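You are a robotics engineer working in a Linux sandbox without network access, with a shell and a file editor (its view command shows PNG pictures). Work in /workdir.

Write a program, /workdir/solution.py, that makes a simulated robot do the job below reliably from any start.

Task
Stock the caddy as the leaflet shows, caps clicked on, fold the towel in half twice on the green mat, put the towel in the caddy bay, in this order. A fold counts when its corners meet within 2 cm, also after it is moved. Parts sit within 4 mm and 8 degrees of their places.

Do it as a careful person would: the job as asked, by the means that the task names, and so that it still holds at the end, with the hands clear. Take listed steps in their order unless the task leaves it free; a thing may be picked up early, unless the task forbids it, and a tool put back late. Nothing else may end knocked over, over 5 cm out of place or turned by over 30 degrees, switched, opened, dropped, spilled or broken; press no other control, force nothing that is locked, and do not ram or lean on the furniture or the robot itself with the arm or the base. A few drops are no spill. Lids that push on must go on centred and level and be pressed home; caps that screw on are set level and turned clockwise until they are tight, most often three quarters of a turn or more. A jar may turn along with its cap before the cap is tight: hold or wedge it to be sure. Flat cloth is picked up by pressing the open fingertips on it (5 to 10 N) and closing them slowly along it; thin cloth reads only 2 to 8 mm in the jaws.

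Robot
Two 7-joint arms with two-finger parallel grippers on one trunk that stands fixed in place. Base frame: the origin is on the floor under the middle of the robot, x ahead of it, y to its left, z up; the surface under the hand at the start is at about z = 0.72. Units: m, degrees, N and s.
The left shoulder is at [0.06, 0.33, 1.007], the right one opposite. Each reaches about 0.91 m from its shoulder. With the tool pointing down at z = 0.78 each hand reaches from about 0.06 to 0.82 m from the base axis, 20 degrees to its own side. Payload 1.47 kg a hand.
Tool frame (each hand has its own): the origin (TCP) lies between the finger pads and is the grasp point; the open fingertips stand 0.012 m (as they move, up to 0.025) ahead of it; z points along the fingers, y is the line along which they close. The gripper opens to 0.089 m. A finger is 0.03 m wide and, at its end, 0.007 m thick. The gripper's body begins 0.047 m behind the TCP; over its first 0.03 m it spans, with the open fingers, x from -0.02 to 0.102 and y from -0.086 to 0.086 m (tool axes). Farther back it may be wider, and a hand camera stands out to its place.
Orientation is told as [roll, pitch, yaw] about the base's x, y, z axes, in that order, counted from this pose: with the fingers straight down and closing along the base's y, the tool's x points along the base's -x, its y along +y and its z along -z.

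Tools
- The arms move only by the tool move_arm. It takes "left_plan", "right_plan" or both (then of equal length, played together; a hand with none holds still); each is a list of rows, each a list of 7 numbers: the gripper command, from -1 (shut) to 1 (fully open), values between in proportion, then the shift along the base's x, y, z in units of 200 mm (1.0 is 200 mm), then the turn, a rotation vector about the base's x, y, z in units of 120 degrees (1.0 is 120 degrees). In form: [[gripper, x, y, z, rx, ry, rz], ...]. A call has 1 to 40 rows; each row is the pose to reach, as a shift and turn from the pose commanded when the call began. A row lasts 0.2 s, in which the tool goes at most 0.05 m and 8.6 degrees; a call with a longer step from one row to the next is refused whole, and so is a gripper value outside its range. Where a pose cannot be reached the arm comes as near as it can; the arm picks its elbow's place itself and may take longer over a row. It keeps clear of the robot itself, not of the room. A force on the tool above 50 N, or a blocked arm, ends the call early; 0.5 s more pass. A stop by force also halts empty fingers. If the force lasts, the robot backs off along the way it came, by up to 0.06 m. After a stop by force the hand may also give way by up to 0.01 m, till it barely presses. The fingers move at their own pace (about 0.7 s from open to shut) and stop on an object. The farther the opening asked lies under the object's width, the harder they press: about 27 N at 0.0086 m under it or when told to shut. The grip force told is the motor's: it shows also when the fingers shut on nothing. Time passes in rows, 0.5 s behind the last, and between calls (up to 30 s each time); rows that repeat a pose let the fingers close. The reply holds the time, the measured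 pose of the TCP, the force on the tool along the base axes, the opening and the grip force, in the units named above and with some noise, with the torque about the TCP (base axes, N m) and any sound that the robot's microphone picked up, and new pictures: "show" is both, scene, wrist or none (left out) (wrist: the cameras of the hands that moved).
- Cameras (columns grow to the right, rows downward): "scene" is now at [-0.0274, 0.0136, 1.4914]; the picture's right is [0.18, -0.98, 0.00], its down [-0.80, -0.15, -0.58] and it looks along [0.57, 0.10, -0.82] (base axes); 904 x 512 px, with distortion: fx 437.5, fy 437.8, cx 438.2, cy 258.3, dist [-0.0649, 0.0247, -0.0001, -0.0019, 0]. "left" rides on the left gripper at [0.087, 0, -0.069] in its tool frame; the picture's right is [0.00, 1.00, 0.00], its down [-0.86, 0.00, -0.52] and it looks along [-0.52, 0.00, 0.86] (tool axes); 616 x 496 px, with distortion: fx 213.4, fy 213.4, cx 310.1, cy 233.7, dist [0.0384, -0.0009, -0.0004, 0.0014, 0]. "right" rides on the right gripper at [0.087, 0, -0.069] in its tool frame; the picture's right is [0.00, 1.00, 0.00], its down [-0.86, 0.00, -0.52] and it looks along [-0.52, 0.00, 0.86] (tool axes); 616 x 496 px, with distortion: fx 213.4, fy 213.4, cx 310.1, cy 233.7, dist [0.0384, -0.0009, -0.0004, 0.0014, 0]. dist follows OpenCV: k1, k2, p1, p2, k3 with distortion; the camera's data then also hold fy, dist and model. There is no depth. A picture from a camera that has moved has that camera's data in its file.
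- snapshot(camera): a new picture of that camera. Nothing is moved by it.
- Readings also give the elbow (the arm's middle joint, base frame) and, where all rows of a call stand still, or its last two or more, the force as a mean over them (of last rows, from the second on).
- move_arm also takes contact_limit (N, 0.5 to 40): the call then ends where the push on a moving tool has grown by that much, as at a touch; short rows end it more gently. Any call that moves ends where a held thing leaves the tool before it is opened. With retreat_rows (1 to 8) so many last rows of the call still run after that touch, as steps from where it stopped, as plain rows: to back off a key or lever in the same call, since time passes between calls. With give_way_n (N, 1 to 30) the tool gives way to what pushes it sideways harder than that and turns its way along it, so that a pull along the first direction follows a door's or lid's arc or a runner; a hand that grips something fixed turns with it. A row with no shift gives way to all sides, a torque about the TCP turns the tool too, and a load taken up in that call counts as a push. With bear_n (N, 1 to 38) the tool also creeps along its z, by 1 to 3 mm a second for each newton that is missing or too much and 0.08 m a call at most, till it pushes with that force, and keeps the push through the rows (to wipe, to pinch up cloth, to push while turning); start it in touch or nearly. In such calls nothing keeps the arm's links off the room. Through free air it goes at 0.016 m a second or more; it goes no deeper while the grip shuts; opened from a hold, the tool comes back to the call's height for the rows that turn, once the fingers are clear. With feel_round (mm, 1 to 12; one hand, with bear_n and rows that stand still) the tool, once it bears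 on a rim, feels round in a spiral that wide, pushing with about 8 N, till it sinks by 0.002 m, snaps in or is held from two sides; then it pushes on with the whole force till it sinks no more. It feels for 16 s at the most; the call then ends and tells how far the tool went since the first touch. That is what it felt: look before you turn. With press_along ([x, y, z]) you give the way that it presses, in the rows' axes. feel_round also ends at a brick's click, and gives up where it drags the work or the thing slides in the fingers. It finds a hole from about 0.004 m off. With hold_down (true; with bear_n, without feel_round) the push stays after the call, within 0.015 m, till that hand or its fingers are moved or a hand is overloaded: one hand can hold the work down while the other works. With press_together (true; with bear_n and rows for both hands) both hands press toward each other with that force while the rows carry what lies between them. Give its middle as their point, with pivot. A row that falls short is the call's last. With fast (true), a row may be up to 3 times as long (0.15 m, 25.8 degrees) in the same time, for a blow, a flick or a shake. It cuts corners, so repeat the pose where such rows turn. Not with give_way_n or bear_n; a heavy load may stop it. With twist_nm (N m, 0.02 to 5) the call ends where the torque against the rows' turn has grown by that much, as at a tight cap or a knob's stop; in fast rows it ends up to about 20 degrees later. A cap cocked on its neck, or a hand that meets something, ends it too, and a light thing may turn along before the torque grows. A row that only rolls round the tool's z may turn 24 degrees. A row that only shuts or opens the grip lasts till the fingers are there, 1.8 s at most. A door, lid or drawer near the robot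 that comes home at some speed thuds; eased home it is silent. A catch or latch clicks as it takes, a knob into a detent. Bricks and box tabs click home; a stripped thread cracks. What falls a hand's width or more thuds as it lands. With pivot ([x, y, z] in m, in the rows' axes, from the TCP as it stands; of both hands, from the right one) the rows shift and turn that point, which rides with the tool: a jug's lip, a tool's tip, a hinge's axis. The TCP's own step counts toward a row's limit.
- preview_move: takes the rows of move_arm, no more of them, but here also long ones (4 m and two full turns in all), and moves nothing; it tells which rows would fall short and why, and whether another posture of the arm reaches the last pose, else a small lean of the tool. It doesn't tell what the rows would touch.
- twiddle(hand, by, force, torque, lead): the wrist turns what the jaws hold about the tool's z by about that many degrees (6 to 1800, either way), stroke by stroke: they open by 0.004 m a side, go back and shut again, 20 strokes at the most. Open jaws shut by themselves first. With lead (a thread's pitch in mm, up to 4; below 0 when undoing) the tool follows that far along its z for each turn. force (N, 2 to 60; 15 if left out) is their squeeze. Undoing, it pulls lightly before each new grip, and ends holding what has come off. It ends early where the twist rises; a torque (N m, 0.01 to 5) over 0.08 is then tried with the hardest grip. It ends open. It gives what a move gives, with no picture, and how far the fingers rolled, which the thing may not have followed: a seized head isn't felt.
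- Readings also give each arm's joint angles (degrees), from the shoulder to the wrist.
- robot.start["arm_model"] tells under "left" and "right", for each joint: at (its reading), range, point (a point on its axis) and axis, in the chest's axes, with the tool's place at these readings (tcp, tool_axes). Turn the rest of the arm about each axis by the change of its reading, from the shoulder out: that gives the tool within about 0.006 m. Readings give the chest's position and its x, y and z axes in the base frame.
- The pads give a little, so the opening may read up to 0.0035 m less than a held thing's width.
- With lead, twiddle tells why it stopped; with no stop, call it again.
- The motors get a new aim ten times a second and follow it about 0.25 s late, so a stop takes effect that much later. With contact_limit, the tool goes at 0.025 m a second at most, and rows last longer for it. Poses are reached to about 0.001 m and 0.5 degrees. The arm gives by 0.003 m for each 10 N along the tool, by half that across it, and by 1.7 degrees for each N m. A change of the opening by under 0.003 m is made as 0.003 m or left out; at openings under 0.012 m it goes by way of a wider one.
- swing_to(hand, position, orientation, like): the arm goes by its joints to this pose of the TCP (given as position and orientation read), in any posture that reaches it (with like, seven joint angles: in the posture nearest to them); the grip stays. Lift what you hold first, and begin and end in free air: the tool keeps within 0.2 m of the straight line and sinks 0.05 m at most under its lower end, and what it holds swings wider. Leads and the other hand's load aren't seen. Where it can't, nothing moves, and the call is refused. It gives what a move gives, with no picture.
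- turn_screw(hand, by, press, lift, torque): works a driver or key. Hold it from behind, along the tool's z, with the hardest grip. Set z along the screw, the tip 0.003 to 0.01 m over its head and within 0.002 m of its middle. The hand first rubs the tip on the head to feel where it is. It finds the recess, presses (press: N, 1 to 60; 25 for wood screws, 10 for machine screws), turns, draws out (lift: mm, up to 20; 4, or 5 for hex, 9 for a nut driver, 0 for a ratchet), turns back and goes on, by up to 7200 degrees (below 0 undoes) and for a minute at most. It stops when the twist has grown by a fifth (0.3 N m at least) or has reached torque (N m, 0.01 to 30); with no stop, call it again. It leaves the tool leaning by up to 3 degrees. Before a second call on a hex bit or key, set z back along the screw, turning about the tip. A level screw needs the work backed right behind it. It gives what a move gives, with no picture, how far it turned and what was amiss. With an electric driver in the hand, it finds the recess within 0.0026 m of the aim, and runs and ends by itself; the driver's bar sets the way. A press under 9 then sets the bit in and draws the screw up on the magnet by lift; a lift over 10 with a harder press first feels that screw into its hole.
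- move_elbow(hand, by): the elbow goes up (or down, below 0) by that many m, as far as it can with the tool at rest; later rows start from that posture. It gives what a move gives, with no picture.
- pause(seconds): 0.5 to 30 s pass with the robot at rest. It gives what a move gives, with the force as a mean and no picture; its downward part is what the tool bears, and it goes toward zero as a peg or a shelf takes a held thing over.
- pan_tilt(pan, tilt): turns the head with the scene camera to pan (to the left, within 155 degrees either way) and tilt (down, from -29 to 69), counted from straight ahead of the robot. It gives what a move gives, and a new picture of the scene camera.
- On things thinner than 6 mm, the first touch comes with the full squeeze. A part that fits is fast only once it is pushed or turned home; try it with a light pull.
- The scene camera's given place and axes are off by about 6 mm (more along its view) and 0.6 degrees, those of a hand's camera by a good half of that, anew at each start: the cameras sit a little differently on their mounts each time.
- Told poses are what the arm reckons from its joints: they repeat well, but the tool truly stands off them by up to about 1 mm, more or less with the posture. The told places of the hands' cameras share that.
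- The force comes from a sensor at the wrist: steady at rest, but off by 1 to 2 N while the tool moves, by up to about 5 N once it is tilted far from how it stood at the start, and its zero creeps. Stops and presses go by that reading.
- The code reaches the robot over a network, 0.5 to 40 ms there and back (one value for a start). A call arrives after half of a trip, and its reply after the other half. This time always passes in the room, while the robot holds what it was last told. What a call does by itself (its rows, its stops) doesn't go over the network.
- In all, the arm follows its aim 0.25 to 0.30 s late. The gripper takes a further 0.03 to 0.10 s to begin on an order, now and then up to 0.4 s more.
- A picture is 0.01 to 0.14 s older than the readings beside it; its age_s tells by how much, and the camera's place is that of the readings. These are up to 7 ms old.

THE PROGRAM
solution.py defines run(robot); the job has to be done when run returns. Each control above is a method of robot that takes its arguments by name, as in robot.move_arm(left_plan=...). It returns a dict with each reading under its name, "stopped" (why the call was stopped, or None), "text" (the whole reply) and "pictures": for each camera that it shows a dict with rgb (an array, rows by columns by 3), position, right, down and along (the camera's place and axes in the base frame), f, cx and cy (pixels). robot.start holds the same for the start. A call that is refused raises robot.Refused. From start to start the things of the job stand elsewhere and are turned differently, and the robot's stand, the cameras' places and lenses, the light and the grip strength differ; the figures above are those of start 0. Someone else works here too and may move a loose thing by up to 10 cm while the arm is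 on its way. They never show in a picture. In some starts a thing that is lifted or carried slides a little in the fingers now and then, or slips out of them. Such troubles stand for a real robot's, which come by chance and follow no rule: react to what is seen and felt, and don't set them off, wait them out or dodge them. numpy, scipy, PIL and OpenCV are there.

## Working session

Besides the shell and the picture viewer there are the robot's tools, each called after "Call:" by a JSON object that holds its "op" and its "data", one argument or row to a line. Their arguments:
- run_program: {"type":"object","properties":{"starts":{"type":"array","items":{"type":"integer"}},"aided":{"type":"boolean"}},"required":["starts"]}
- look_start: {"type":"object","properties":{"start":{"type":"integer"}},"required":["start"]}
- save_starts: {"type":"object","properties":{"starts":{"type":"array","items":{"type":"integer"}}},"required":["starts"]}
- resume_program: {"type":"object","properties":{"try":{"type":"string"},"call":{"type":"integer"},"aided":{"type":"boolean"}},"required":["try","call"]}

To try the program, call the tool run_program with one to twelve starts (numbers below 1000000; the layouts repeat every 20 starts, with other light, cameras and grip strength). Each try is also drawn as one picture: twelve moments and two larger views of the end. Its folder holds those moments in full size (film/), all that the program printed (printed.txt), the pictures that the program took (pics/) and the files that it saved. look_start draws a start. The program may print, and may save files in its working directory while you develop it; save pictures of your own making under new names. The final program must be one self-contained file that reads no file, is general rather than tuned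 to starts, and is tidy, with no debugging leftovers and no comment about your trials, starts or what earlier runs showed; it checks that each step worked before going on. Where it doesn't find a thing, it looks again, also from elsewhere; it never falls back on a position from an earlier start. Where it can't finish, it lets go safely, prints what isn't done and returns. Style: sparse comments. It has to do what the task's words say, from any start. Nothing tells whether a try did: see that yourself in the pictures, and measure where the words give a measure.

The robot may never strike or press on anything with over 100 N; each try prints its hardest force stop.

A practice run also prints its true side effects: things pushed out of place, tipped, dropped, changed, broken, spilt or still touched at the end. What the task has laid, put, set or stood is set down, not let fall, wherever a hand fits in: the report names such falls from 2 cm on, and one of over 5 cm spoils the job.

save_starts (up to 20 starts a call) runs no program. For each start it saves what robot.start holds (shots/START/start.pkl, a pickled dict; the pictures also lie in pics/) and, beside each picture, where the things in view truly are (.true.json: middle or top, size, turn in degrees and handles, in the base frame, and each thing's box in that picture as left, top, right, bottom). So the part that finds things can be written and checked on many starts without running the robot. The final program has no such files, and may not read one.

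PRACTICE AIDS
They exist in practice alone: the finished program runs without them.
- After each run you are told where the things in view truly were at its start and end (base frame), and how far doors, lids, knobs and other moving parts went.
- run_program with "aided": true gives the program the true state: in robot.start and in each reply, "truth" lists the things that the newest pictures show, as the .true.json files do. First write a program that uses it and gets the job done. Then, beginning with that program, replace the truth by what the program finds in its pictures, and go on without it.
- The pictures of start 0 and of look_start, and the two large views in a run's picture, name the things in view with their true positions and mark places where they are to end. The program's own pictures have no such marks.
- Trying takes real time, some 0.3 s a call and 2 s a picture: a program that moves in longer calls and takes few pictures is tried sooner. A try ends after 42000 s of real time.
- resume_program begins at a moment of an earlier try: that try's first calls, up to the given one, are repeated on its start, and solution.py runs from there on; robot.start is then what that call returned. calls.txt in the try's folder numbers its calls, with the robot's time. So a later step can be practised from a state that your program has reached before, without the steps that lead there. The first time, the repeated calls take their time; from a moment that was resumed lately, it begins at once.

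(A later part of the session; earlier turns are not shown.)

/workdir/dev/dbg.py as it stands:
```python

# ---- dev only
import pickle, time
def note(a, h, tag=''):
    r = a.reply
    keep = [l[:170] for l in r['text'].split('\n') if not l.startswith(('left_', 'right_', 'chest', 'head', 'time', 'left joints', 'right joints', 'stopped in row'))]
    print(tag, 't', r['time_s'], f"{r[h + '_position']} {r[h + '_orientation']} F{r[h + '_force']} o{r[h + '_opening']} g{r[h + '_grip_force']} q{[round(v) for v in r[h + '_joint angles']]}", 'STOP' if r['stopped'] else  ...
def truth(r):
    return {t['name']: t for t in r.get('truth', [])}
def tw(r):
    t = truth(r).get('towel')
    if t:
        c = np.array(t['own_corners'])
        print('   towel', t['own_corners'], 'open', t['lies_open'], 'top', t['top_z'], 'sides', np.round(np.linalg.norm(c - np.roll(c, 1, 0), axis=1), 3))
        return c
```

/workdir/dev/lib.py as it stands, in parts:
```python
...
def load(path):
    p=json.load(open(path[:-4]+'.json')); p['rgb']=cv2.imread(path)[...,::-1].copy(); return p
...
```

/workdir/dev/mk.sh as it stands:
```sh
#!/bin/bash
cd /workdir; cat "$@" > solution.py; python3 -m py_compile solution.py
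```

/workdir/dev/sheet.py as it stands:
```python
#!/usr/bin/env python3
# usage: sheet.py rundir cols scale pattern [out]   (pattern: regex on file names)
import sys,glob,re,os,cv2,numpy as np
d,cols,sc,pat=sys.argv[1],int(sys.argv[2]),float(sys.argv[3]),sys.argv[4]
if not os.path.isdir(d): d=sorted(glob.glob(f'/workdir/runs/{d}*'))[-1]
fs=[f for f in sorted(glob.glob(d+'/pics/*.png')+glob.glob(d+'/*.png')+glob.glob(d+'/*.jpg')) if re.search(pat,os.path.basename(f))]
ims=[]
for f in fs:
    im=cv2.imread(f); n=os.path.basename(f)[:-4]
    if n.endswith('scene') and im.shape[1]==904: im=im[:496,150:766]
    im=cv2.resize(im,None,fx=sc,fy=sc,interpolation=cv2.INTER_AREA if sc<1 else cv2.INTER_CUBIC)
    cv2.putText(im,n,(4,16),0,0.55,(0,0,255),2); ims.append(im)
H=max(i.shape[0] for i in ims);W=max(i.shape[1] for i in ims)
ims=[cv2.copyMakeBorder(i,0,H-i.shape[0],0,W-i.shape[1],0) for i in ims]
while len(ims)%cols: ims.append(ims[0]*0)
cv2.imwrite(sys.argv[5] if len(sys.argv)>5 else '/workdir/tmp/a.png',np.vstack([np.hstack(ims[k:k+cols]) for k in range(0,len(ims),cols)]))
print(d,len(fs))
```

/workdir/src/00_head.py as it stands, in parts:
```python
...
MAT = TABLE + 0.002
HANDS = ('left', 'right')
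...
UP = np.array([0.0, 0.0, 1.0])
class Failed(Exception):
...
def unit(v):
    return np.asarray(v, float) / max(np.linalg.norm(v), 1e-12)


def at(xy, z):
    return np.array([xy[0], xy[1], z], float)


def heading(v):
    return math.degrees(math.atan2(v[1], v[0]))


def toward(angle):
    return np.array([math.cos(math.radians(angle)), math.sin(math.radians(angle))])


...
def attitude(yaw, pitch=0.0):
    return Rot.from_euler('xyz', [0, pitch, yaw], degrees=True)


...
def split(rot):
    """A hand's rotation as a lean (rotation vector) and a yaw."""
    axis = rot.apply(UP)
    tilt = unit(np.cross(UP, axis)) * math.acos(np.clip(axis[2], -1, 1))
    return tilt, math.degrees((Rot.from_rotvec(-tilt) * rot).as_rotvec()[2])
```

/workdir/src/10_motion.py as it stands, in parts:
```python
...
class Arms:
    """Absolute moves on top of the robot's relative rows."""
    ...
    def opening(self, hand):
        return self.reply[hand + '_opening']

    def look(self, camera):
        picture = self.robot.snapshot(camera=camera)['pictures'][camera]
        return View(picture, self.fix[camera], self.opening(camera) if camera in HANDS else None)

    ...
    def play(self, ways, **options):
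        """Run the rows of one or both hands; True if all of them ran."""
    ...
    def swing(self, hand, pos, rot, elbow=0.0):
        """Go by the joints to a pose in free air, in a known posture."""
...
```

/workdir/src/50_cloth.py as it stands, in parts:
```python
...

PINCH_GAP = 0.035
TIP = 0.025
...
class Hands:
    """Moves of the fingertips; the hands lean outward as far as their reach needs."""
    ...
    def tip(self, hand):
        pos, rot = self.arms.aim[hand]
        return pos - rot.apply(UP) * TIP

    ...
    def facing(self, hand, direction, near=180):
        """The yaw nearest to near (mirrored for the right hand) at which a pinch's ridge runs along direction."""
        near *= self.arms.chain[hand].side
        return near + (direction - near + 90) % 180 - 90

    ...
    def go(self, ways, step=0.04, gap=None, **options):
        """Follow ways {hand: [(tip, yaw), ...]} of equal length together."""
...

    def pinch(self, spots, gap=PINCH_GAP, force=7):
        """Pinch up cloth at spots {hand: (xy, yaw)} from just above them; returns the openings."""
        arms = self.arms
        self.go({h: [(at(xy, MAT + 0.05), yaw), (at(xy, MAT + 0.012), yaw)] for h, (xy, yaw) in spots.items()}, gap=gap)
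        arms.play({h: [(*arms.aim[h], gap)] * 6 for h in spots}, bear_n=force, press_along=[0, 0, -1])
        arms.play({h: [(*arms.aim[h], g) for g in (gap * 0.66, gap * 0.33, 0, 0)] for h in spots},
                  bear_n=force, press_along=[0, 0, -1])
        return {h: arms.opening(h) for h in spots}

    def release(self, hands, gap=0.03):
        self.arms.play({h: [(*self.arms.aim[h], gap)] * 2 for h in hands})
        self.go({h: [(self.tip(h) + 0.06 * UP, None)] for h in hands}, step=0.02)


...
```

Call:
{"op": "run_program", "data": {
  "starts": [2,4,16],
  "aided": true
}}

```text
start 2: the program ran to its end; ended at 61 s after 37 calls; force stops 0; side effects: kit towel is still touched; picture: runs/008_start2/film.png
truly, at the start (base frame, m): cleaning caddy middle [0.645, -0.17, 0.738], turned -88.0 degrees; air duster can middle [0.42, 0.004, 0.8], turned -12.0 degrees; wipes pot middle [0.436, -0.22, 0.761], turned 5.0 degrees; blue spray bottle middle [0.393, -0.152, 0.772], turned -2.0 degrees; green spray bottle middle [0.479, -0.127, 0.772], turned -2.0 degrees; swab tube middle [0.351, -0.301, 0.759], turned 92.0 degrees; keyboard brush middle [0.384, -0.356, 0.76], turned -135.0 degrees; label remover bottle middle [0.39, -0.065, 0.757], turned 38.0 degrees; blue spray cap middle [0.34, -0.101, 0.733], turned 177.0 degrees; green spray cap middle [0.37, -0.242, 0.733], turned -146.0 degrees; red spray cap middle [0.327, -0.353, 0.733], turned -12.0 degrees; teal pot lid middle [0.472, -0.326, 0.728], turned -70.0 degrees; towel middle [0.505, 0.295, 0.74], its own corners [[0.535, 0.346, 0.723], [0.598, 0.261, 0.76], [0.581, 0.204, 0.723], [0.371, 0.29, 0.723]], 30% lying open; green mat top [0.56, 0.25, 0.722], turned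 -90.0 degrees; caddy bay top [0.643, -0.1, 0.725], turned -88.0 degrees
truly, at the end (base frame, m): cleaning caddy middle [0.645, -0.17, 0.738], turned -88.0 degrees; air duster can middle [0.42, 0.004, 0.801], turned -12.0 degrees; wipes pot middle [0.436, -0.22, 0.761], turned 5.0 degrees; blue spray bottle middle [0.393, -0.152, 0.772], turned -2.0 degrees; green spray bottle middle [0.479, -0.127, 0.772], turned -2.0 degrees; swab tube middle [0.351, -0.301, 0.759], turned 92.0 degrees; keyboard brush middle [0.384, -0.356, 0.76], turned -135.0 degrees; label remover bottle middle [0.39, -0.065, 0.757], turned 38.0 degrees; blue spray cap middle [0.34, -0.101, 0.733], turned 177.0 degrees; green spray cap middle [0.37, -0.242, 0.733], turned -146.0 degrees; red spray cap middle [0.327, -0.353, 0.733], turned -12.0 degrees; teal pot lid middle [0.472, -0.326, 0.728], turned -70.0 degrees; towel middle [0.513, 0.04, 0.738], its own corners [[0.451, 0.042, 0.721], [0.574, 0.145, 0.723], [0.445, 0.045, 0.744], [0.552, 0.058, 0.737]], 26% lying open; green mat top [0.56, 0.25, 0.722], turned -90.0 degrees; caddy bay top [0.643, -0.1, 0.725], turned -88.0 degrees; leaflet middle [0.968, -0.036, 0.853], turned -87.0 degrees
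   towel [[0.535, 0.346, 0.723], [0.598, 0.261, 0.76], [0.581, 0.204, 0.723], [0.371, 0.29, 0.723]] open 0.3 top 0.776 sides [0.173 0.112 0.07  0.227]
pinch t 18.6 [0.4114, 0.291, 0.7479] [0.2, -0.2, -178.0] F[-10.0, 0.3, 31.9] o0.0009 g0.6 q[-3, 7, 9, 153, -3, 20, 10]  
   towel [[0.535, 0.346, 0.723], [0.598, 0.261, 0.759], [0.581, 0.204, 0.723], [0.371, 0.29, 0.723]] open 0.3 top 0.776 sides [0.173 0.112 0.07  0.227]
   towel [[0.535, 0.346, 0.723], [0.598, 0.261, 0.759], [0.581, 0.204, 0.723], [0.371, 0.29, 0.723]] open 0.3 top 0.776 sides [0.173 0.112 0.07  0.227]
pinch t 42.2 [0.3945, 0.2962, 0.7492] [-2.7, 2.7, -163.7] F[-1.6, -2.6, 7.0] o0.0033 g5.9 q[56, 63, 10, 58, -11, 56, 50]  
0.34 [-0.1, 0.2, 0.3] [-0.2, 0.3, -0.2] 0.0009 0.002
0.355 [0.3, 0.1, 0.3] [0.4, 0.4, 0.0] 0.0009 0.002
0.365 [0.1, 0.1, 0.2] [-0.4, 0.2, 0.0] 0.0009 0.002
0.375 [0.2, 0.2, 0.3] [-0.1, 0.6, -0.3] 0.0009 0.002
0.385 [0.0, 0.5, 0.5] [0.0, 0.2, 0.0] 0.0009 0.002
   towel [[0.452, 0.049, 0.726], [0.574, 0.155, 0.723], [0.429, 0.033, 0.759], [0.446, 0.058, 0.938]] open 0.21 top 1.0 sides [0.212 0.162 0.193 0.182]
laid t 60.6 [0.5999, 0.0277, 0.7575] [0.2, -0.4, 89.9] F[-1.0, 1.8, 1.3] o0.0024 g4.9 q[35, 49, -3, 80, 3, 51, 122]  
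   towel [[0.451, 0.042, 0.721], [0.574, 0.145, 0.723], [0.445, 0.045, 0.744], [0.552, 0.058, 0.737]] open 0.26 top 0.779 sides [0.104 0.16  0.165 0.108]

start 4: the program ran to its end; ended at 62 s after 37 calls; force stops 1, the hardest at 50 N; side effects: kit caddy is still touched; kit towel is still touched; picture: runs/008_start4/film.png
truly, at the start (base frame, m): cleaning caddy middle [0.712, -0.107, 0.738], turned -90.0 degrees; air duster can middle [0.504, 0.025, 0.8], turned -10.0 degrees; wipes pot middle [0.51, -0.196, 0.761], turned 1.0 degrees; blue spray bottle middle [0.426, -0.161, 0.772], turned 122.0 degrees; green spray bottle middle [0.491, -0.116, 0.772], turned -172.0 degrees; swab tube middle [0.429, 0.027, 0.759], turned 146.0 degrees; keyboard brush middle [0.558, -0.055, 0.76], turned -102.0 degrees; label remover bottle middle [0.433, -0.075, 0.757], turned -59.0 degrees; blue spray cap middle [0.378, 0.045, 0.733], turned -86.0 degrees; green spray cap middle [0.376, -0.075, 0.733], turned 171.0 degrees; red spray cap middle [0.404, -0.221, 0.733], turned 87.0 degrees; teal pot lid middle [0.417, -0.298, 0.728], turned -109.0 degrees; towel middle [0.621, 0.333, 0.74], its own corners [[0.655, 0.371, 0.723], [0.702, 0.286, 0.728], [0.678, 0.247, 0.726], [0.483, 0.344, 0.723]], 30% lying open; green mat top [0.61, 0.3, 0.722], turned -90.0 degrees; caddy bay top [0.712, -0.037, 0.725], turned -90.0 degrees
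truly, at the end (base frame, m): cleaning caddy middle [0.713, -0.107, 0.738], turned -90.0 degrees; air duster can middle [0.504, 0.025, 0.8], turned -10.0 degrees; wipes pot middle [0.51, -0.196, 0.761], turned 1.0 degrees; blue spray bottle middle [0.426, -0.161, 0.772], turned 122.0 degrees; green spray bottle middle [0.491, -0.116, 0.772], turned -172.0 degrees; swab tube middle [0.429, 0.027, 0.759], turned 146.0 degrees; keyboard brush middle [0.558, -0.055, 0.76], turned -102.0 degrees; label remover bottle middle [0.433, -0.075, 0.757], turned -59.0 degrees; blue spray cap middle [0.378, 0.045, 0.733], turned -86.0 degrees; green spray cap middle [0.376, -0.075, 0.733], turned 171.0 degrees; red spray cap middle [0.404, -0.221, 0.733], turned 87.0 degrees; teal pot lid middle [0.417, -0.298, 0.728], turned -109.0 degrees; towel middle [0.532, 0.15, 0.738], its own corners [[0.625, 0.282, 0.723], [0.575, 0.1, 0.723], [0.624, 0.088, 0.721], [0.496, 0.075, 0.726]], 31% lying open; green mat top [0.61, 0.3, 0.722], turned -90.0 degrees; caddy bay top [0.713, -0.037, 0.725], turned -90.0 degrees; leaflet middle [1.02, -0.045, 0.853], turned -104.0 degrees
   towel [[0.655, 0.371, 0.723], [0.702, 0.286, 0.728], [0.678, 0.247, 0.726], [0.483, 0.344, 0.723]] open 0.3 top 0.777 sides [0.174 0.097 0.046 0.218]
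pinch t 18.6 [0.5242, 0.3387, 0.7476] [0.3, 0.0, 175.6] F[-0.5, -2.1, 6.4] o0.0011 g1.3 q[-1, 22, 0, 130, 1, 28, -6]  
   towel [[0.655, 0.371, 0.723], [0.702, 0.286, 0.728], [0.676, 0.244, 0.728], [0.484, 0.345, 0.723]] open 0.3 top 0.776 sides [0.173 0.097 0.049 0.217]
   towel [[0.655, 0.371, 0.723], [0.702, 0.286, 0.728], [0.676, 0.244, 0.728], [0.484, 0.345, 0.723]] open 0.3 top 0.776 sides [0.173 0.097 0.049 0.217]
pinch t 45.5 [0.6561, 0.2569, 0.7491] [-35.0, -11.4, 119.1] F[-0.5, -0.1, 7.3] o0.0022 g5.6 q[45, 78, -1, 44, 3, 21, 108]  
0.34 [0.0, 0.0, -0.3] [-0.4, 0.1, -0.1] 0.0007 0.0022
0.355 [-0.1, -0.2, -0.2] [-0.4, -0.1, -0.2] 0.0007 0.0022
0.365 [-0.1, 0.0, -0.1] [0.1, 0.3, 0.0] 0.0007 0.0022
0.375 [0.0, -0.3, -0.1] [-0.3, 0.2, -0.3] 0.0007 0.0022
0.385 [0.0, -0.2, -0.1] [0.0, 0.0, -0.3] 0.0007 0.0022
   towel [[0.642, 0.29, 0.723], [0.587, 0.106, 0.723], [0.506, 0.06, 0.964], [0.493, 0.071, 0.731]] open 0.23 top 1.004 sides [0.265 0.192 0.258 0.234]
laid t 62.1 [0.6275, 0.0774, 0.7806] [-0.4, -0.1, 90.0] F[-1.3, 0.0, 4.2] o0.0022 g6.7 q[40, 60, -7, 57, 7, 63, 123] STOP ['stops so far: 1, the hardest at 50 N']
   towel [[0.625, 0.282, 0.723], [0.575, 0.101, 0.723], [0.624, 0.088, 0.721], [0.496, 0.075, 0.726]] open 0.3 top 0.769 sides [0.244 0.188 0.051 0.129]

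start 16: the program ran to its end; ended at 61 s after 37 calls; force stops 0; side effects: kit towel is still touched; picture: runs/008_start16/film.png
truly, at the start (base frame, m): cleaning caddy middle [0.655, -0.183, 0.738], turned -89.0 degrees; air duster can middle [0.473, -0.005, 0.8], turned -114.0 degrees; wipes pot middle [0.481, -0.254, 0.761], turned 14.0 degrees; blue spray bottle middle [0.495, -0.162, 0.772], turned -4.0 degrees; green spray bottle middle [0.496, -0.101, 0.772], turned 2.0 degrees; swab tube middle [0.378, -0.283, 0.759], turned -52.0 degrees; keyboard brush middle [0.435, -0.137, 0.76], turned -14.0 degrees; label remover bottle middle [0.398, -0.062, 0.757], turned 54.0 degrees; blue spray cap middle [0.331, -0.064, 0.733], turned 138.0 degrees; green spray cap middle [0.4, -0.197, 0.733], turned -119.0 degrees; red spray cap middle [0.346, -0.354, 0.733], turned -4.0 degrees; teal pot lid middle [0.475, -0.349, 0.728], turned 23.0 degrees; towel middle [0.546, 0.236, 0.741], its own corners [[0.585, 0.266, 0.723], [0.586, 0.156, 0.735], [0.564, 0.111, 0.723], [0.458, 0.296, 0.723]], 30% lying open; green mat top [0.56, 0.25, 0.722], turned -90.0 degrees; caddy bay top [0.653, -0.113, 0.725], turned -89.0 degrees
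truly, at the end (base frame, m): cleaning caddy middle [0.655, -0.184, 0.738], turned -89.0 degrees; air duster can middle [0.476, -0.086, 0.747], turned 47.0 degrees; wipes pot middle [0.481, -0.254, 0.761], turned 14.0 degrees; blue spray bottle middle [0.495, -0.163, 0.772], turned -3.0 degrees; green spray bottle middle [0.465, -0.138, 0.772], turned -10.0 degrees; swab tube middle [0.378, -0.283, 0.759], turned -52.0 degrees; keyboard brush middle [0.434, -0.137, 0.76], turned -14.0 degrees; label remover bottle middle [0.398, -0.062, 0.757], turned 54.0 degrees; blue spray cap middle [0.331, -0.064, 0.733], turned 138.0 degrees; green spray cap middle [0.4, -0.197, 0.733], turned -119.0 degrees; red spray cap middle [0.346, -0.354, 0.733], turned -4.0 degrees; teal pot lid middle [0.475, -0.349, 0.728], turned 23.0 degrees; towel middle [0.544, -0.005, 0.744], its own corners [[0.474, 0.079, 0.727], [0.577, 0.044, 0.733], [0.52, 0.063, 0.723], [0.455, -0.029, 0.721]], 20% lying open; green mat top [0.56, 0.25, 0.722], turned -90.0 degrees; caddy bay top [0.654, -0.114, 0.725], turned -89.0 degrees; leaflet middle [0.922, -0.16, 0.853], turned -82.0 degrees
   towel [[0.585, 0.266, 0.723], [0.586, 0.156, 0.735], [0.564, 0.111, 0.723], [0.458, 0.296, 0.723]] open 0.3 top 0.779 sides [0.13  0.111 0.052 0.213]
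pinch t 15.2 [0.4933, 0.2755, 0.75] [-0.3, 0.0, 145.8] F[0.7, 3.0, 6.5] o0.0076 g20.8 q[6, 18, 1, 136, -1, 26, -26]  
   towel [[0.406, 0.087, 0.879], [0.449, 0.066, 0.775], [0.361, 0.136, 0.905], [0.346, 0.083, 1.155]] open 0.14 top 1.17 sides [0.282 0.114 0.172 0.256]
   towel [[0.51, 0.273, 0.745], [0.484, 0.106, 0.723], [0.495, 0.359, 0.723], [0.498, 0.339, 0.905]] open 0.23 top 0.921 sides [0.173 0.17  0.253 0.183]
pinch t 39.1 [0.4896, 0.1331, 0.7506] [0.1, 0.1, -106.5] F[-3.0, -0.1, 7.2] o0.0064 g5.7 q[41, 47, 8, 85, -8, 48, -22]  
0.34 [0.4, 0.0, -0.1] [0.0, -0.6, -0.8] 0.0 0.0036
0.355 [0.4, -0.2, -0.3] [0.1, -0.4, -0.5] 0.0 0.0036
0.365 [0.2, -0.3, -0.2] [-0.1, -0.4, -0.1] 0.0 0.0036
0.375 [0.1, -0.1, -0.3] [0.0, -0.4, -0.3] 0.0 0.0036
0.385 [0.0, -0.3, -0.1] [0.1, -0.5, -0.6] 0.0 0.0036
   towel [[0.497, 0.027, 0.793], [0.439, 0.044, 0.967], [0.474, 0.057, 0.755], [0.458, -0.027, 0.721]] open 0.12 top 1.015 sides [0.098 0.184 0.215 0.092]
laid t 60.6 [0.6003, 0.0276, 0.7621] [0.0, 0.1, 89.8] F[0.0, -0.5, 0.0] o0.0036 g21.0 q[39, 49, -7, 79, 7, 52, 120]  
   towel [[0.474, 0.079, 0.727], [0.577, 0.044, 0.733], [0.52, 0.063, 0.723], [0.455, -0.029, 0.721]] open 0.2 top 0.801 sides [0.11  0.109 0.061 0.113]
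```

```bash
cd /workdir; ls runs/008_start4/pics | grep png; cat runs/008_start4/calls.txt | head -20; python3 dev/sheet.py runs/008_start4 4 0.55 '0[0-9][0-9]_'
```

```text
000_left.png
000_right.png
000_scene.png
004_scene.png
006_left.png
012_left.png
015_scene.png
018_scene.png
022_right.png
027_right.png
041_scene.png
043_scene.png
044_left.png
045_right.png
1 3.2 s swing_to
2 6.0 s swing_to
3 6.0 s snapshot
4 9.0 s move_arm
5 9.0 s snapshot
6 10.0 s move_arm
7 11.8 s move_arm
8 18.6 s move_arm
9 18.6 s snapshot
10 19.5 s move_arm
11 21.0 s pause
12 21.0 s snapshot
13 27.0 s move_arm
14 27.0 s snapshot
15 29.3 s swing_to
16 34.0 s move_arm
17 34.0 s snapshot
18 35.0 s move_arm
19 37.3 s move_arm
20 45.5 s move_arm
runs/008_start4 14
```

View /workdir/tmp/a.png

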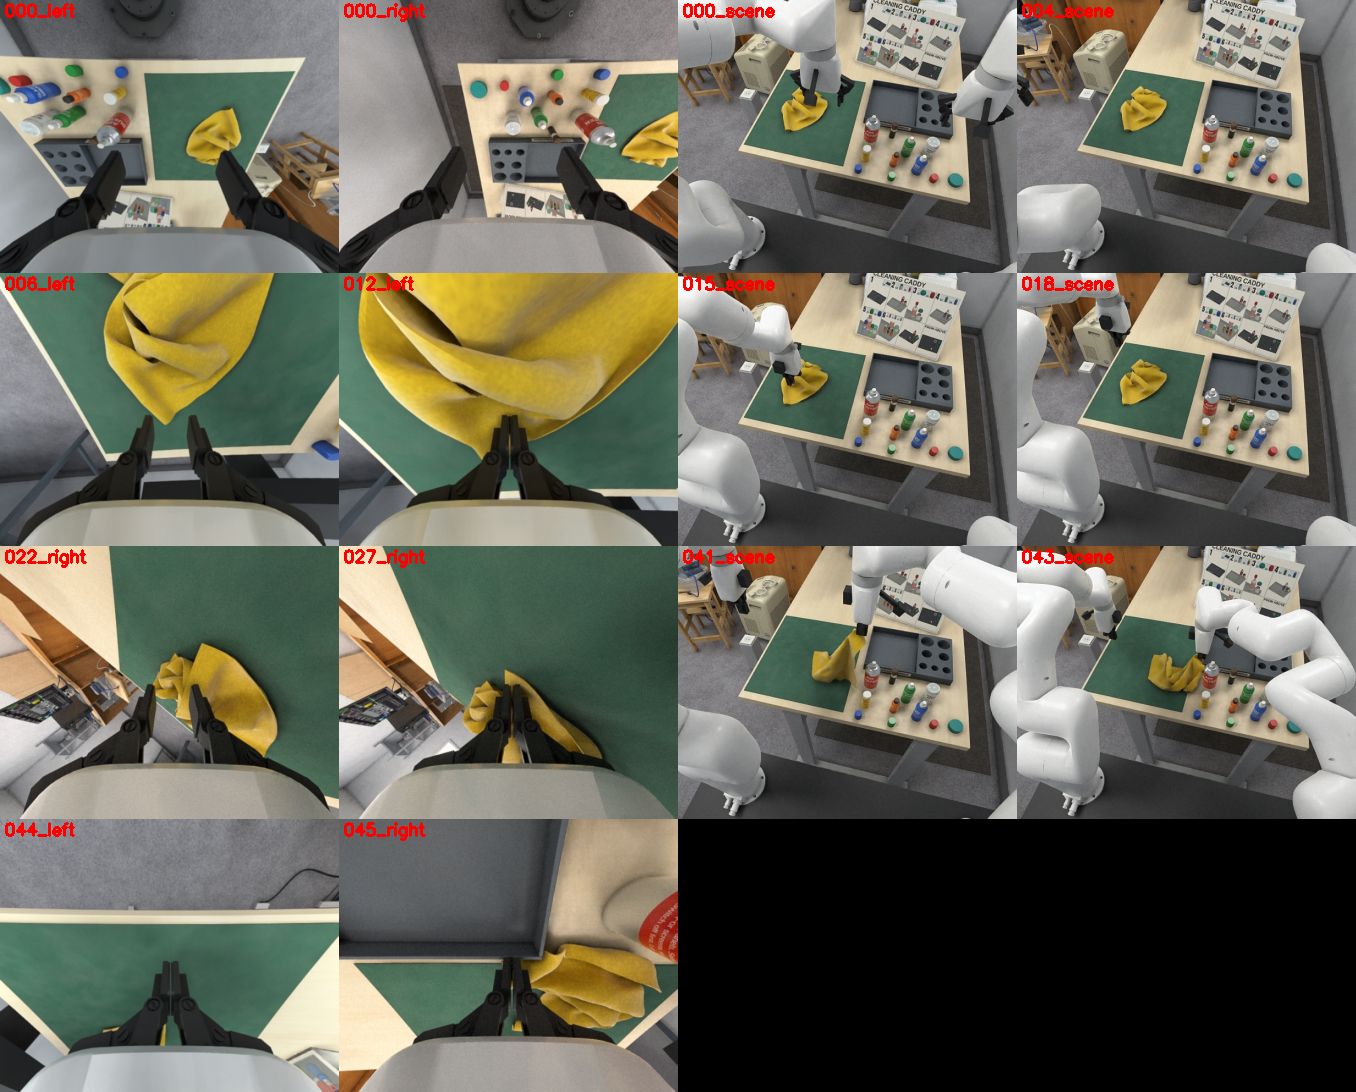

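```bash
cd /workdir; python3 - <<'E'
import pickle
s=pickle.load(open('shots/2/start.pkl','rb'))
print(s['arm_model']['left']['range'])
print([k for k in s])
E
head -12 runs/008_start2/calls.txt; python3 dev/sheet.py runs/008_start2 4 0.55 '0(06|1[0-9]|2[0-9])_(left|right)'; cp tmp/a.png tmp/b.png;  python3 dev/sheet.py runs/008_start16 4 0.55 '0(0[5-9]|[1-4][0-9])_'; python3 - <<'E'
import cv2,numpy as np
a=cv2.imread('/workdir/tmp/b.png');b=cv2.imread('/workdir/tmp/a.png')
cv2.imwrite('/workdir/tmp/a.png',np.vstack([a,b[:2*a.shape[0]]]))
E
```

```text
[[-175.0, 175.0], [-116.0, 118.0], [-175.0, 175.0], [-3.0, 181.0], [-175.0, 175.0], [-95.0, 178.0], [-175.0, 175.0]]
['stopped', 'text', 'time_s', 'left_position', 'left_orientation', 'left_force', 'left_moment', 'left_opening', 'left_grip_force', 'left_joint angles', 'left_elbow', 'right_position', 'right_orientation', 'right_force', 'right_moment', 'right_opening', 'right_grip_force', 'right_joint angles', 'right_elbow', 'chest position', 'chest axes', 'head pan, tilt', 'pictures', 'arm_model']
1 3.1 s swing_to
2 5.9 s swing_to
3 5.9 s snapshot
4 8.8 s move_arm
5 8.8 s snapshot
6 9.8 s move_arm
7 11.5 s move_arm
8 18.6 s move_arm
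9 18.6 s snapshot
10 19.6 s move_arm
11 21.1 s pause
12 21.1 s snapshot
runs/008_start2 4
runs/008_start16 10
```

View /workdir/tmp/a.png

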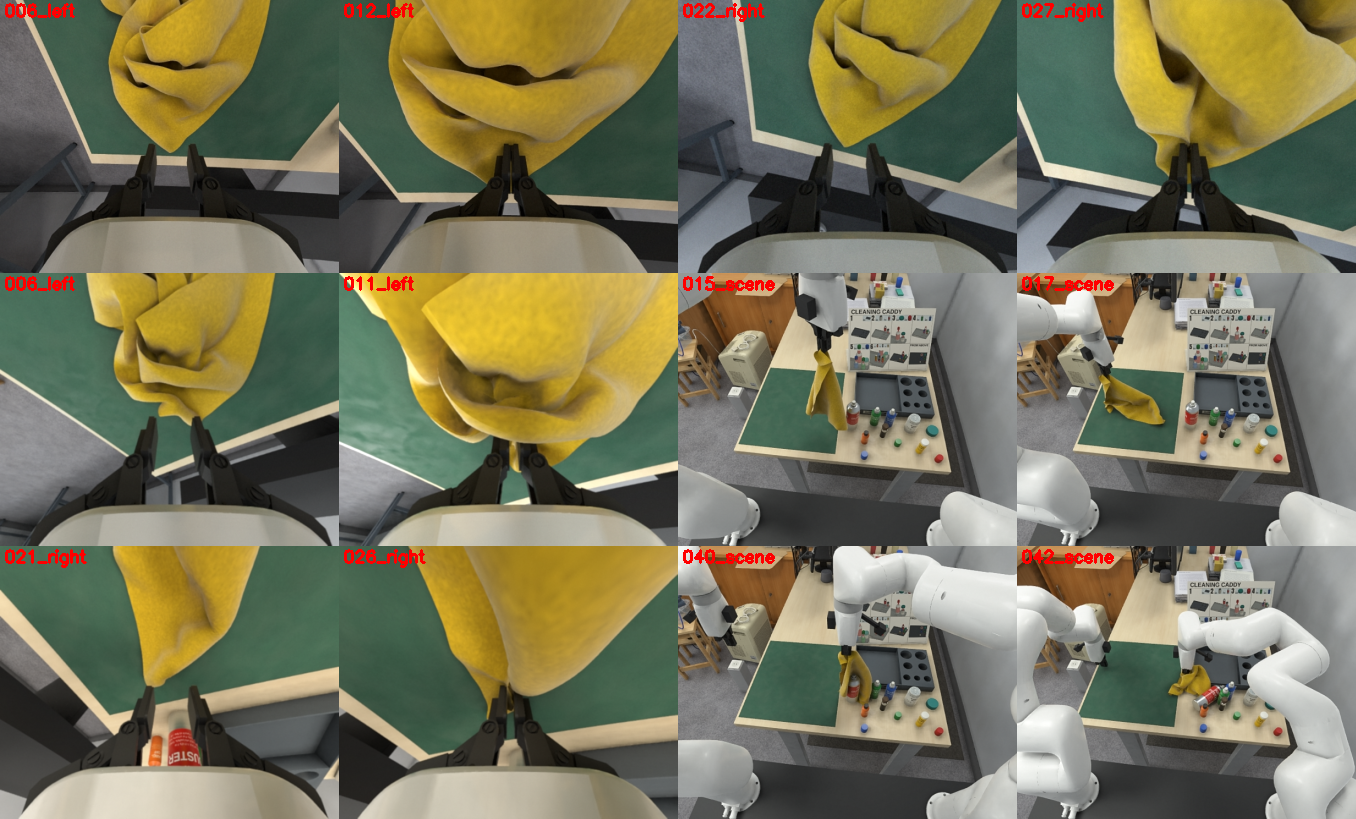

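```bash
cd /workdir; cat > dev/e7.py <<'E'

def park(a, h):
    s = a.chain[h].side
    a.swing(h, np.array([0.3, s * 0.55, 1.05]), attitude(180), -20)

def brief(a, h, tag):
    r = a.reply
    print(f"{tag} t{r['time_s']} z{r[h+'_position'][2]} F{r[h+'_force']} o{r[h+'_opening']} g{r[h+'_grip_force']}", [l for l in r['text'].split('\n') if not l.startswith(('left_', 'right_', 'chest', 'head', 'time', 'left joints', 'right joints'))] or '')

def trial(H, h, xy, yaw, gap, force, mode):
    a = H.arms
    H.go({h: [(at(xy, MAT + 0.05), yaw), (at(xy, MAT + 0.010), yaw)]}, gap=gap)
    a.play({h: [(*a.aim[h], gap)] * 6}, bear_n=force); brief(a, h, f'== {gap} {force} {mode} bear')
    p, R = a.aim[h]
    if mode == 'one':
        a.play({h: [(p, R, 0)] * 2}, bear_n=force)
    elif mode == 'three':
        a.play({h: [(p, R, g) for g in (gap * .66, gap * .33, 0, 0)]}, bear_n=force)
    elif mode == 'slow':
        gs = list(np.arange(gap - 0.0035, 0.011, -0.0035)) + [0, 0, 0]
        a.play({h: [(p + R.apply([0.0003 * (-1) ** i, 0, 0]), R, g) for i, g in enumerate(gs)]}, bear_n=force)
    elif mode == 'nobear':
        gs = list(np.arange(gap - 0.0035, 0.011, -0.0035)) + [0, 0, 0]
        a.play({h: [(p + R.apply([0.0003 * (-1) ** i, 0, 0]), R, g) for i, g in enumerate(gs)]})
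    brief(a, h, '   closed')
    H.go({h: [(H.tip(h) + [0, 0, 0.004], None)] * 3}); brief(a, h, '   up4')
    H.go({h: [(H.tip(h) + [0, 0, 0.03], None)]}, step=0.01); brief(a, h, '   up30')
    a.look(h)
    H.go({h: [(H.tip(h) - [0, 0, 0.028], None)]}, step=0.01)
    H.release([h], gap + 0.005)

def run(robot):
    a = Arms(robot); H = Hands(a)
    park(a, 'left'); park(a, 'right')
    r = robot.snapshot(camera='scene'); T = truth(r)
    mat = np.array(T['green mat']['top'][:2]); c = tw(r); mid = np.array(T['towel']['centre'])
    h = 'left'
    H.go({h: [(at(mat + [0.17, 0.15], 0.85), 180)]})
    for mode in ('three', 'slow'):
        trial(H, h, mat + [0.17, 0.15], 180, 0.035, 7, mode)
    p = c[c[:, 0].argmin()]
    H.go({h: [(at(mat + [0.17, 0.15], 0.9), 180), (at(p, 0.9), 180)]})
    for gap, force, mode, inset in ((0.035, 7, 'slow', 0.035), (0.035, 7, 'one', 0.035), (0.05, 7, 'slow', 0.04), (0.035, 10, 'nobear', 0.035)):
        c = tw(robot.snapshot(camera='left')); p = c[c[:, 0].argmin()]
        trial(H, h, p[:2] + unit((mid - p)[:2]) * inset, H.facing(h, heading(mid - p)), gap, force, mode)
E
dev/mk.sh src/00_head.py src/10_motion.py src/50_cloth.py dev/dbg.py dev/e7.py
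```

```text
(no output)
```

Call:
{"op": "run_program", "data": {
  "starts": [12],
  "aided": true
}}

```text
start 12: the program ran to its end; ended at 103 s after 63 calls; force stops 0; side effects: none; picture: runs/009_start12/film.png
truly, at the start (base frame, m): cleaning caddy middle [0.65, -0.2, 0.738], turned -85.0 degrees; air duster can middle [0.464, -0.005, 0.8], turned -154.0 degrees; wipes pot middle [0.425, -0.223, 0.761], turned -12.0 degrees; blue spray bottle middle [0.443, -0.156, 0.772], turned -9.0 degrees; green spray bottle middle [0.48, -0.083, 0.772], turned -9.0 degrees; swab tube middle [0.375, -0.118, 0.759], turned -109.0 degrees; keyboard brush middle [0.33, -0.292, 0.76], turned 82.0 degrees; label remover bottle middle [0.333, 0.013, 0.757], turned -9.0 degrees; blue spray cap middle [0.346, -0.228, 0.733], turned -134.0 degrees; green spray cap middle [0.454, -0.383, 0.733], turned -100.0 degrees; red spray cap middle [0.364, -0.357, 0.733], turned 141.0 degrees; teal pot lid middle [0.44, -0.325, 0.728], turned -91.0 degrees; towel middle [0.57, 0.203, 0.74], its own corners [[0.581, 0.252, 0.723], [0.667, 0.16, 0.742], [0.664, 0.137, 0.735], [0.424, 0.193, 0.723]], 31% lying open; green mat top [0.56, 0.25, 0.722], turned -90.0 degrees; caddy bay top [0.644, -0.13, 0.725], turned -85.0 degrees
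truly, at the end (base frame, m): cleaning caddy middle [0.65, -0.2, 0.738], turned -85.0 degrees; air duster can middle [0.464, -0.005, 0.8], turned -154.0 degrees; wipes pot middle [0.425, -0.223, 0.761], turned -12.0 degrees; blue spray bottle middle [0.443, -0.156, 0.772], turned -9.0 degrees; green spray bottle middle [0.48, -0.083, 0.772], turned -9.0 degrees; swab tube middle [0.375, -0.118, 0.759], turned -109.0 degrees; keyboard brush middle [0.33, -0.292, 0.76], turned 82.0 degrees; label remover bottle middle [0.333, 0.013, 0.757], turned -9.0 degrees; blue spray cap middle [0.346, -0.228, 0.733], turned -134.0 degrees; green spray cap middle [0.454, -0.383, 0.733], turned -100.0 degrees; red spray cap middle [0.364, -0.357, 0.733], turned 141.0 degrees; teal pot lid middle [0.44, -0.325, 0.728], turned -91.0 degrees; towel middle [0.566, 0.206, 0.741], its own corners [[0.581, 0.252, 0.723], [0.667, 0.156, 0.737], [0.642, 0.118, 0.726], [0.424, 0.224, 0.723]], 29% lying open; green mat top [0.56, 0.25, 0.722], turned -90.0 degrees; caddy bay top [0.644, -0.13, 0.725], turned -85.0 degrees
   towel [[0.581, 0.252, 0.723], [0.667, 0.16, 0.742], [0.664, 0.137, 0.735], [0.424, 0.193, 0.723]] open 0.31 top 0.777 sides [0.168 0.127 0.024 0.247]
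== 0.035 7 three bear t13.0 z0.7462 F[-5.4, -0.3, 7.7] o0.0357 g0.7 
   closed t15.3 z0.7459 F[-0.8, -0.1, 6.9] o0.0 g20.3 
   up4 t17.3 z0.746 F[-0.5, 1.2, 2.2] o0.0 g20.0 
   up30 t18.5 z0.7739 F[-0.1, 0.0, 0.1] o0.0 g19.5 
== 0.035 7 slow bear t25.6 z0.7461 F[-5.6, -0.5, 7.9] o0.0349 g0.3 
   closed t29.0 z0.7459 F[-0.3, -0.2, 7.3] o0.0 g22.8 
   up4 t30.1 z0.746 F[1.1, -0.1, 1.0] o0.0 g22.9 
   up30 t31.3 z0.7756 F[-0.3, 0.3, -0.1] o0.0 g22.7 
   towel [[0.581, 0.252, 0.723], [0.667, 0.16, 0.742], [0.664, 0.137, 0.735], [0.424, 0.193, 0.723]] open 0.31 top 0.777 sides [0.168 0.127 0.024 0.247]
== 0.035 7 slow bear t42.4 z0.748 F[-1.6, -0.6, 6.7] o0.0353 g0.4 
   closed t46.8 z0.7476 F[-1.1, 0.8, 6.8] o0.0 g22.8 
   up4 t47.9 z0.7481 F[0.4, -0.1, 0.5] o0.0 g22.6 
   up30 t48.9 z0.7713 F[0.1, -0.1, -0.1] o0.0 g22.9 ['stopped in row 3 (left hand): the held thing left the tool; the commanded pose is now the measured one']
   towel [[0.581, 0.252, 0.723], [0.667, 0.16, 0.741], [0.664, 0.135, 0.735], [0.419, 0.193, 0.724]] open 0.31 top 0.777 sides [0.172 0.127 0.026 0.252]
== 0.035 7 one bear t55.8 z0.7479 F[-3.9, 1.0, 9.4] o0.0353 g1.1 
   closed t61.5 z0.7476 F[-1.2, 0.7, 6.7] o0.0 g8.4 
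   up4 t62.7 z0.748 F[0.5, -0.2, 0.5] o0.0 g7.8 
   up30 t63.8 z0.7781 F[-0.1, 0.0, -0.1] o0.0 g8.0 
   towel [[0.581, 0.252, 0.723], [0.667, 0.16, 0.741], [0.664, 0.135, 0.735], [0.418, 0.194, 0.723]] open 0.31 top 0.777 sides [0.173 0.127 0.026 0.253]
== 0.05 7 slow bear t70.2 z0.7459 F[-3.2, 1.0, 8.0] o0.0508 g1.6 
   closed t80.2 z0.748 F[-0.7, -0.5, 7.5] o0.004 g6.4 
   up4 t81.3 z0.7487 F[0.7, -0.2, 1.2] o0.0032 g4.6 
   up30 t82.5 z0.7791 F[-0.1, -0.1, -0.4] o0.0027 g4.1 
   towel [[0.581, 0.252, 0.723], [0.667, 0.156, 0.738], [0.655, 0.123, 0.732], [0.42, 0.214, 0.731]] open 0.29 top 0.777 sides [0.166 0.13  0.036 0.252]
== 0.035 10 nobear bear t88.9 z0.747 F[-4.2, -1.3, 9.8] o0.0357 g1.9 
   closed t96.4 z0.7481 F[-2.7, -6.3, 10.6] o0.0044 g4.5 
   up4 t97.6 z0.7482 F[0.6, -2.5, 3.5] o0.004 g3.3 
   up30 t99.3 z0.7767 F[-0.1, -0.2, -0.3] o0.0027 g27.6
```

```bash
cd /workdir; python3 dev/sheet.py runs/009_start12 4 0.55 '0(3[0-9]|[4-9][0-9])_left'; grep -n "" runs/009_start12/calls.txt | sed -n 22,63p | awk '{printf "%s %s %s; ", $1,$2,$4}'
```

```text
runs/009_start12 8
22:22 35.9 move_arm; 23:23 39.1 move_arm; 24:24 39.1 snapshot; 25:25 40.7 move_arm; 26:26 42.4 move_arm; 27:27 46.8 move_arm; 28:28 47.9 move_arm; 29:29 48.9 move_arm; 30:30 48.9 snapshot; 31:31 50.0 move_arm; 32:32 51.8 move_arm; 33:33 53.0 move_arm; 34:34 53.0 snapshot; 35:35 54.0 move_arm; 36:36 55.8 move_arm; 37:37 61.5 move_arm; 38:38 62.7 move_arm; 39:39 63.8 move_arm; 40:40 63.8 snapshot; 41:41 65.0 move_arm; 42:42 66.3 move_arm; 43:43 67.5 move_arm; 44:44 67.5 snapshot; 45:45 68.5 move_arm; 46:46 70.2 move_arm; 47:47 80.2 move_arm; 48:48 81.3 move_arm; 49:49 82.5 move_arm; 50:50 82.5 snapshot; 51:51 83.7 move_arm; 52:52 85.0 move_arm; 53:53 86.2 move_arm; 54:54 86.2 snapshot; 55:55 87.1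 move_arm; 56:56 88.9 move_arm; 57:57 96.4 move_arm; 58:58 97.6 move_arm; 59:59 99.3 move_arm; 60:60 99.3 snapshot; 61:61 100.5 move_arm; 62:62 101.8 move_arm; 63:63 103.0 move_arm; 
```

View /workdir/tmp/a.png

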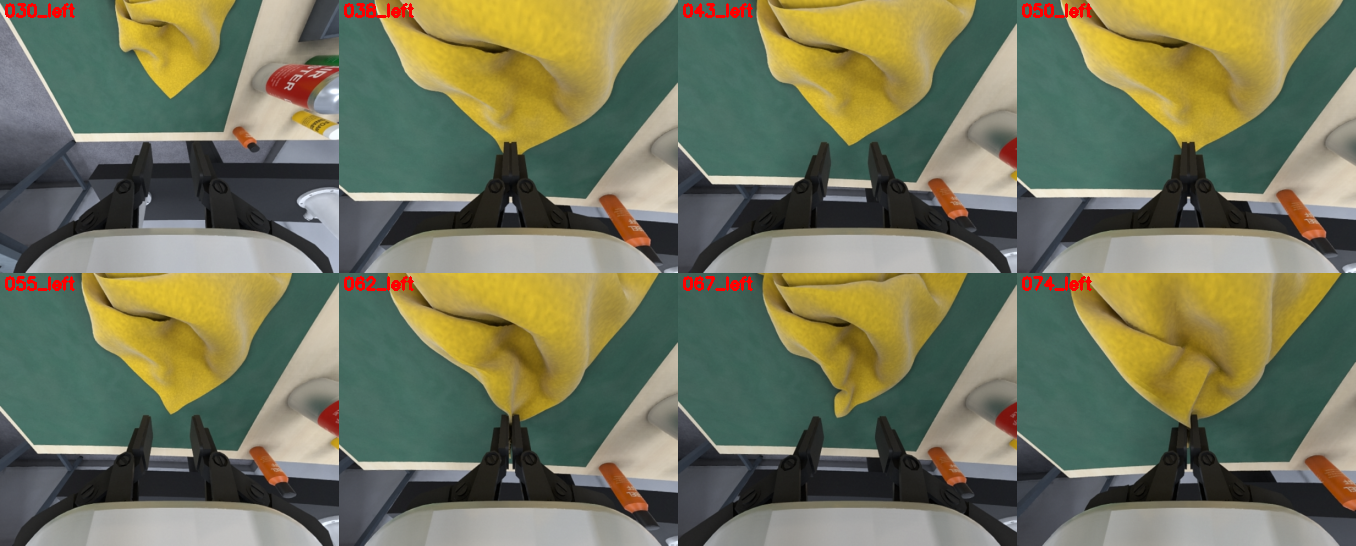

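```bash
cd /workdir
python3 - <<'E'
import re
s=open('/workdir/src/50_cloth.py').read()
a=s.index('    def pinch(');b=s.index('    def release(')
s=s[:a]+'''    def pinch(self, spots, gap=PINCH_GAP, force=7, mode=0):
        """Pinch up cloth at spots {hand: (xy, yaw)} from just above them; returns the openings."""
        arms = self.arms
        self.go({h: [(at(xy, MAT + 0.05), yaw), (at(xy, MAT + 0.010), yaw)] for h, (xy, yaw) in spots.items()}, gap=gap)
        down = {'press_along': [0, 0, -1]}
        arms.play({h: [(*arms.aim[h], gap)] * 5 for h in spots}, bear_n=force, **down)
        arms.play({h: [(*arms.aim[h], g) for g in np.linspace(gap, 0.013, 5)[1:]] for h in spots}, bear_n=force, **down)
        for h in spots: brief(arms, h, ' half')
        if mode == 0:
            arms.play({h: [(*arms.aim[h], 0.013)] * 2 + [(*arms.aim[h], 0)] for h in spots}, bear_n=2, **down)
        else:
            arms.play({h: [(arms.aim[h][0] + 0.001 * UP, arms.aim[h][1], g) for g in (0.013, 0, 0)] for h in spots})
        for h in spots: brief(arms, h, ' shut')
        self.go({h: [(self.tip(h) + 0.03 * UP, None)] for h in spots}, step=0.015)
        for h in spots: brief(arms, h, ' up')
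        return {h: arms.opening(h) for h in spots}

'''+s[b:]
s=s.replace('PINCH_GAP = 0.035','PINCH_GAP = 0.055')
open('/workdir/src/50_cloth.py','w').write(s)
E
cat >> dev/dbg.py <<'E'
def brief(a, h, tag):
    r = a.reply
    print(f"{tag} {h[0]} t{r['time_s']} z{r[h+'_position'][2]} F{r[h+'_force']} o{r[h+'_opening']} g{r[h+'_grip_force']}", [l[:110] for l in r['text'].split('\n') if not l.startswith(('left_', 'right_', 'chest', 'head', 'time', 'left joints', 'right joints', 'stops so'))] or '')
def park(a, h):
    a.swing(h, np.array([0.3, a.chain[h].side * 0.55, 1.05]), attitude(180), -20)
def corners(a, cam='scene'):
    return tw(a.robot.snapshot(camera=cam))
E
cat > dev/e6.py <<'E'

MODE = 0
def lay_tip(H, h, spot, direction, length=0.38):
    d = toward(direction)
    H.go({h: [(at(H.tip(h), 0.95), None), (at(spot - 0.02 * d, MAT + length + 0.04), None)]})
    c = corners(H.arms)
    length = H.tip(h)[2] - c[:, 2].min()
    way = [(at(spot + d * s, MAT + length - z), None) for s, z in ((0.0, 0), (0.06, 0.03), (0.14, 0.08), (0.22, 0.14), (0.26, 0.18))]
    H.go({h: way}, step=0.03)
    print('length', length)

def grab_corner(H, h, p, inward, inset=0.04):
    a = H.arms
    for k in range(2):
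        xy = p[:2] + unit(inward[:2]) * (inset + 0.01 * k)
        yaw = H.facing(h, heading(inward))
        if not k: H.go({h: [(at(xy, 0.92), yaw), (at(xy, 0.80), yaw)]}, gap=PINCH_GAP)
        a.look(h)
        o = H.pinch({h: (xy, yaw)}, mode=MODE, gap=PINCH_GAP + 0.01 * k)
        if o[h] > 0.0014: return
    raise Failed('pinch')

def stretch(H, x, y, z, s0, s1):
    a = H.arms
    H.go({'left': [([x, y + s0 / 2, z], 270)], 'right': [([x, y - s0 / 2, z], -270)]})
    H.go({'left': [([x, y + s1 / 2, z], None)], 'right': [([x, y - s1 / 2, z], None)]}, step=0.005, contact_limit=3)
    s = np.linalg.norm(H.tip('left') - H.tip('right'))
    print('span', s); brief(a, 'left', 'taut'); brief(a, 'right', 'taut')
    H.go({'left': [([x, y + s / 2 - 0.004, z], None)], 'right': [([x, y - s / 2 + 0.004, z], None)]})

def run(robot):
    global MODE
    a = Arms(robot); H = Hands(a)
    MODE = int(robot.start['left_position'][0] * 1e4) % 2; print('mode', MODE)
    park(a, 'left'); park(a, 'right')
    r = robot.snapshot(camera='scene'); T = truth(r)
    mat = np.array(T['green mat']['top'][:2]); c = tw(r); mid = np.array(T['towel']['centre'])
    p = c[c[:, 0].argmin()]
    grab_corner(H, 'left', p, mid - p, 0.04)
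    lay_tip(H, 'left', mat + [-0.12, -0.12], 65)
    c = corners(a)
    k = np.linalg.norm(c - H.tip('left'), axis=1).argmax()
    a.swing('right', np.array([0.35, -0.1, 1.0]), attitude(180))
    grab_corner(H, 'right', c[k], H.tip('left') - c[k], 0.035)
    x = mat[0] - 0.12; y = mat[1] + 0.01
    H.go({'left': [([x, y + 0.13, 1.0], None)], 'right': [([x, y - 0.13, 0.95], None)]})
    stretch(H, x, y, 1.0, 0.28, 0.40)
    corners(a)
    H.go({h: [(at(H.tip(h) + [dx, 0, 0], MAT + z), None) for dx, z in ((-0.05, 0.22), (-0.03, 0.18), (0.02, 0.14), (0.09, 0.08), (0.15, 0.03))] for h in HANDS}, step=0.03)
    note(a, 'right', 'laid')
    corners(a); a.look('left'); a.look('right')
E
dev/mk.sh src/00_head.py src/10_motion.py src/50_cloth.py dev/dbg.py dev/e6.py
```

```text
(no output)
```

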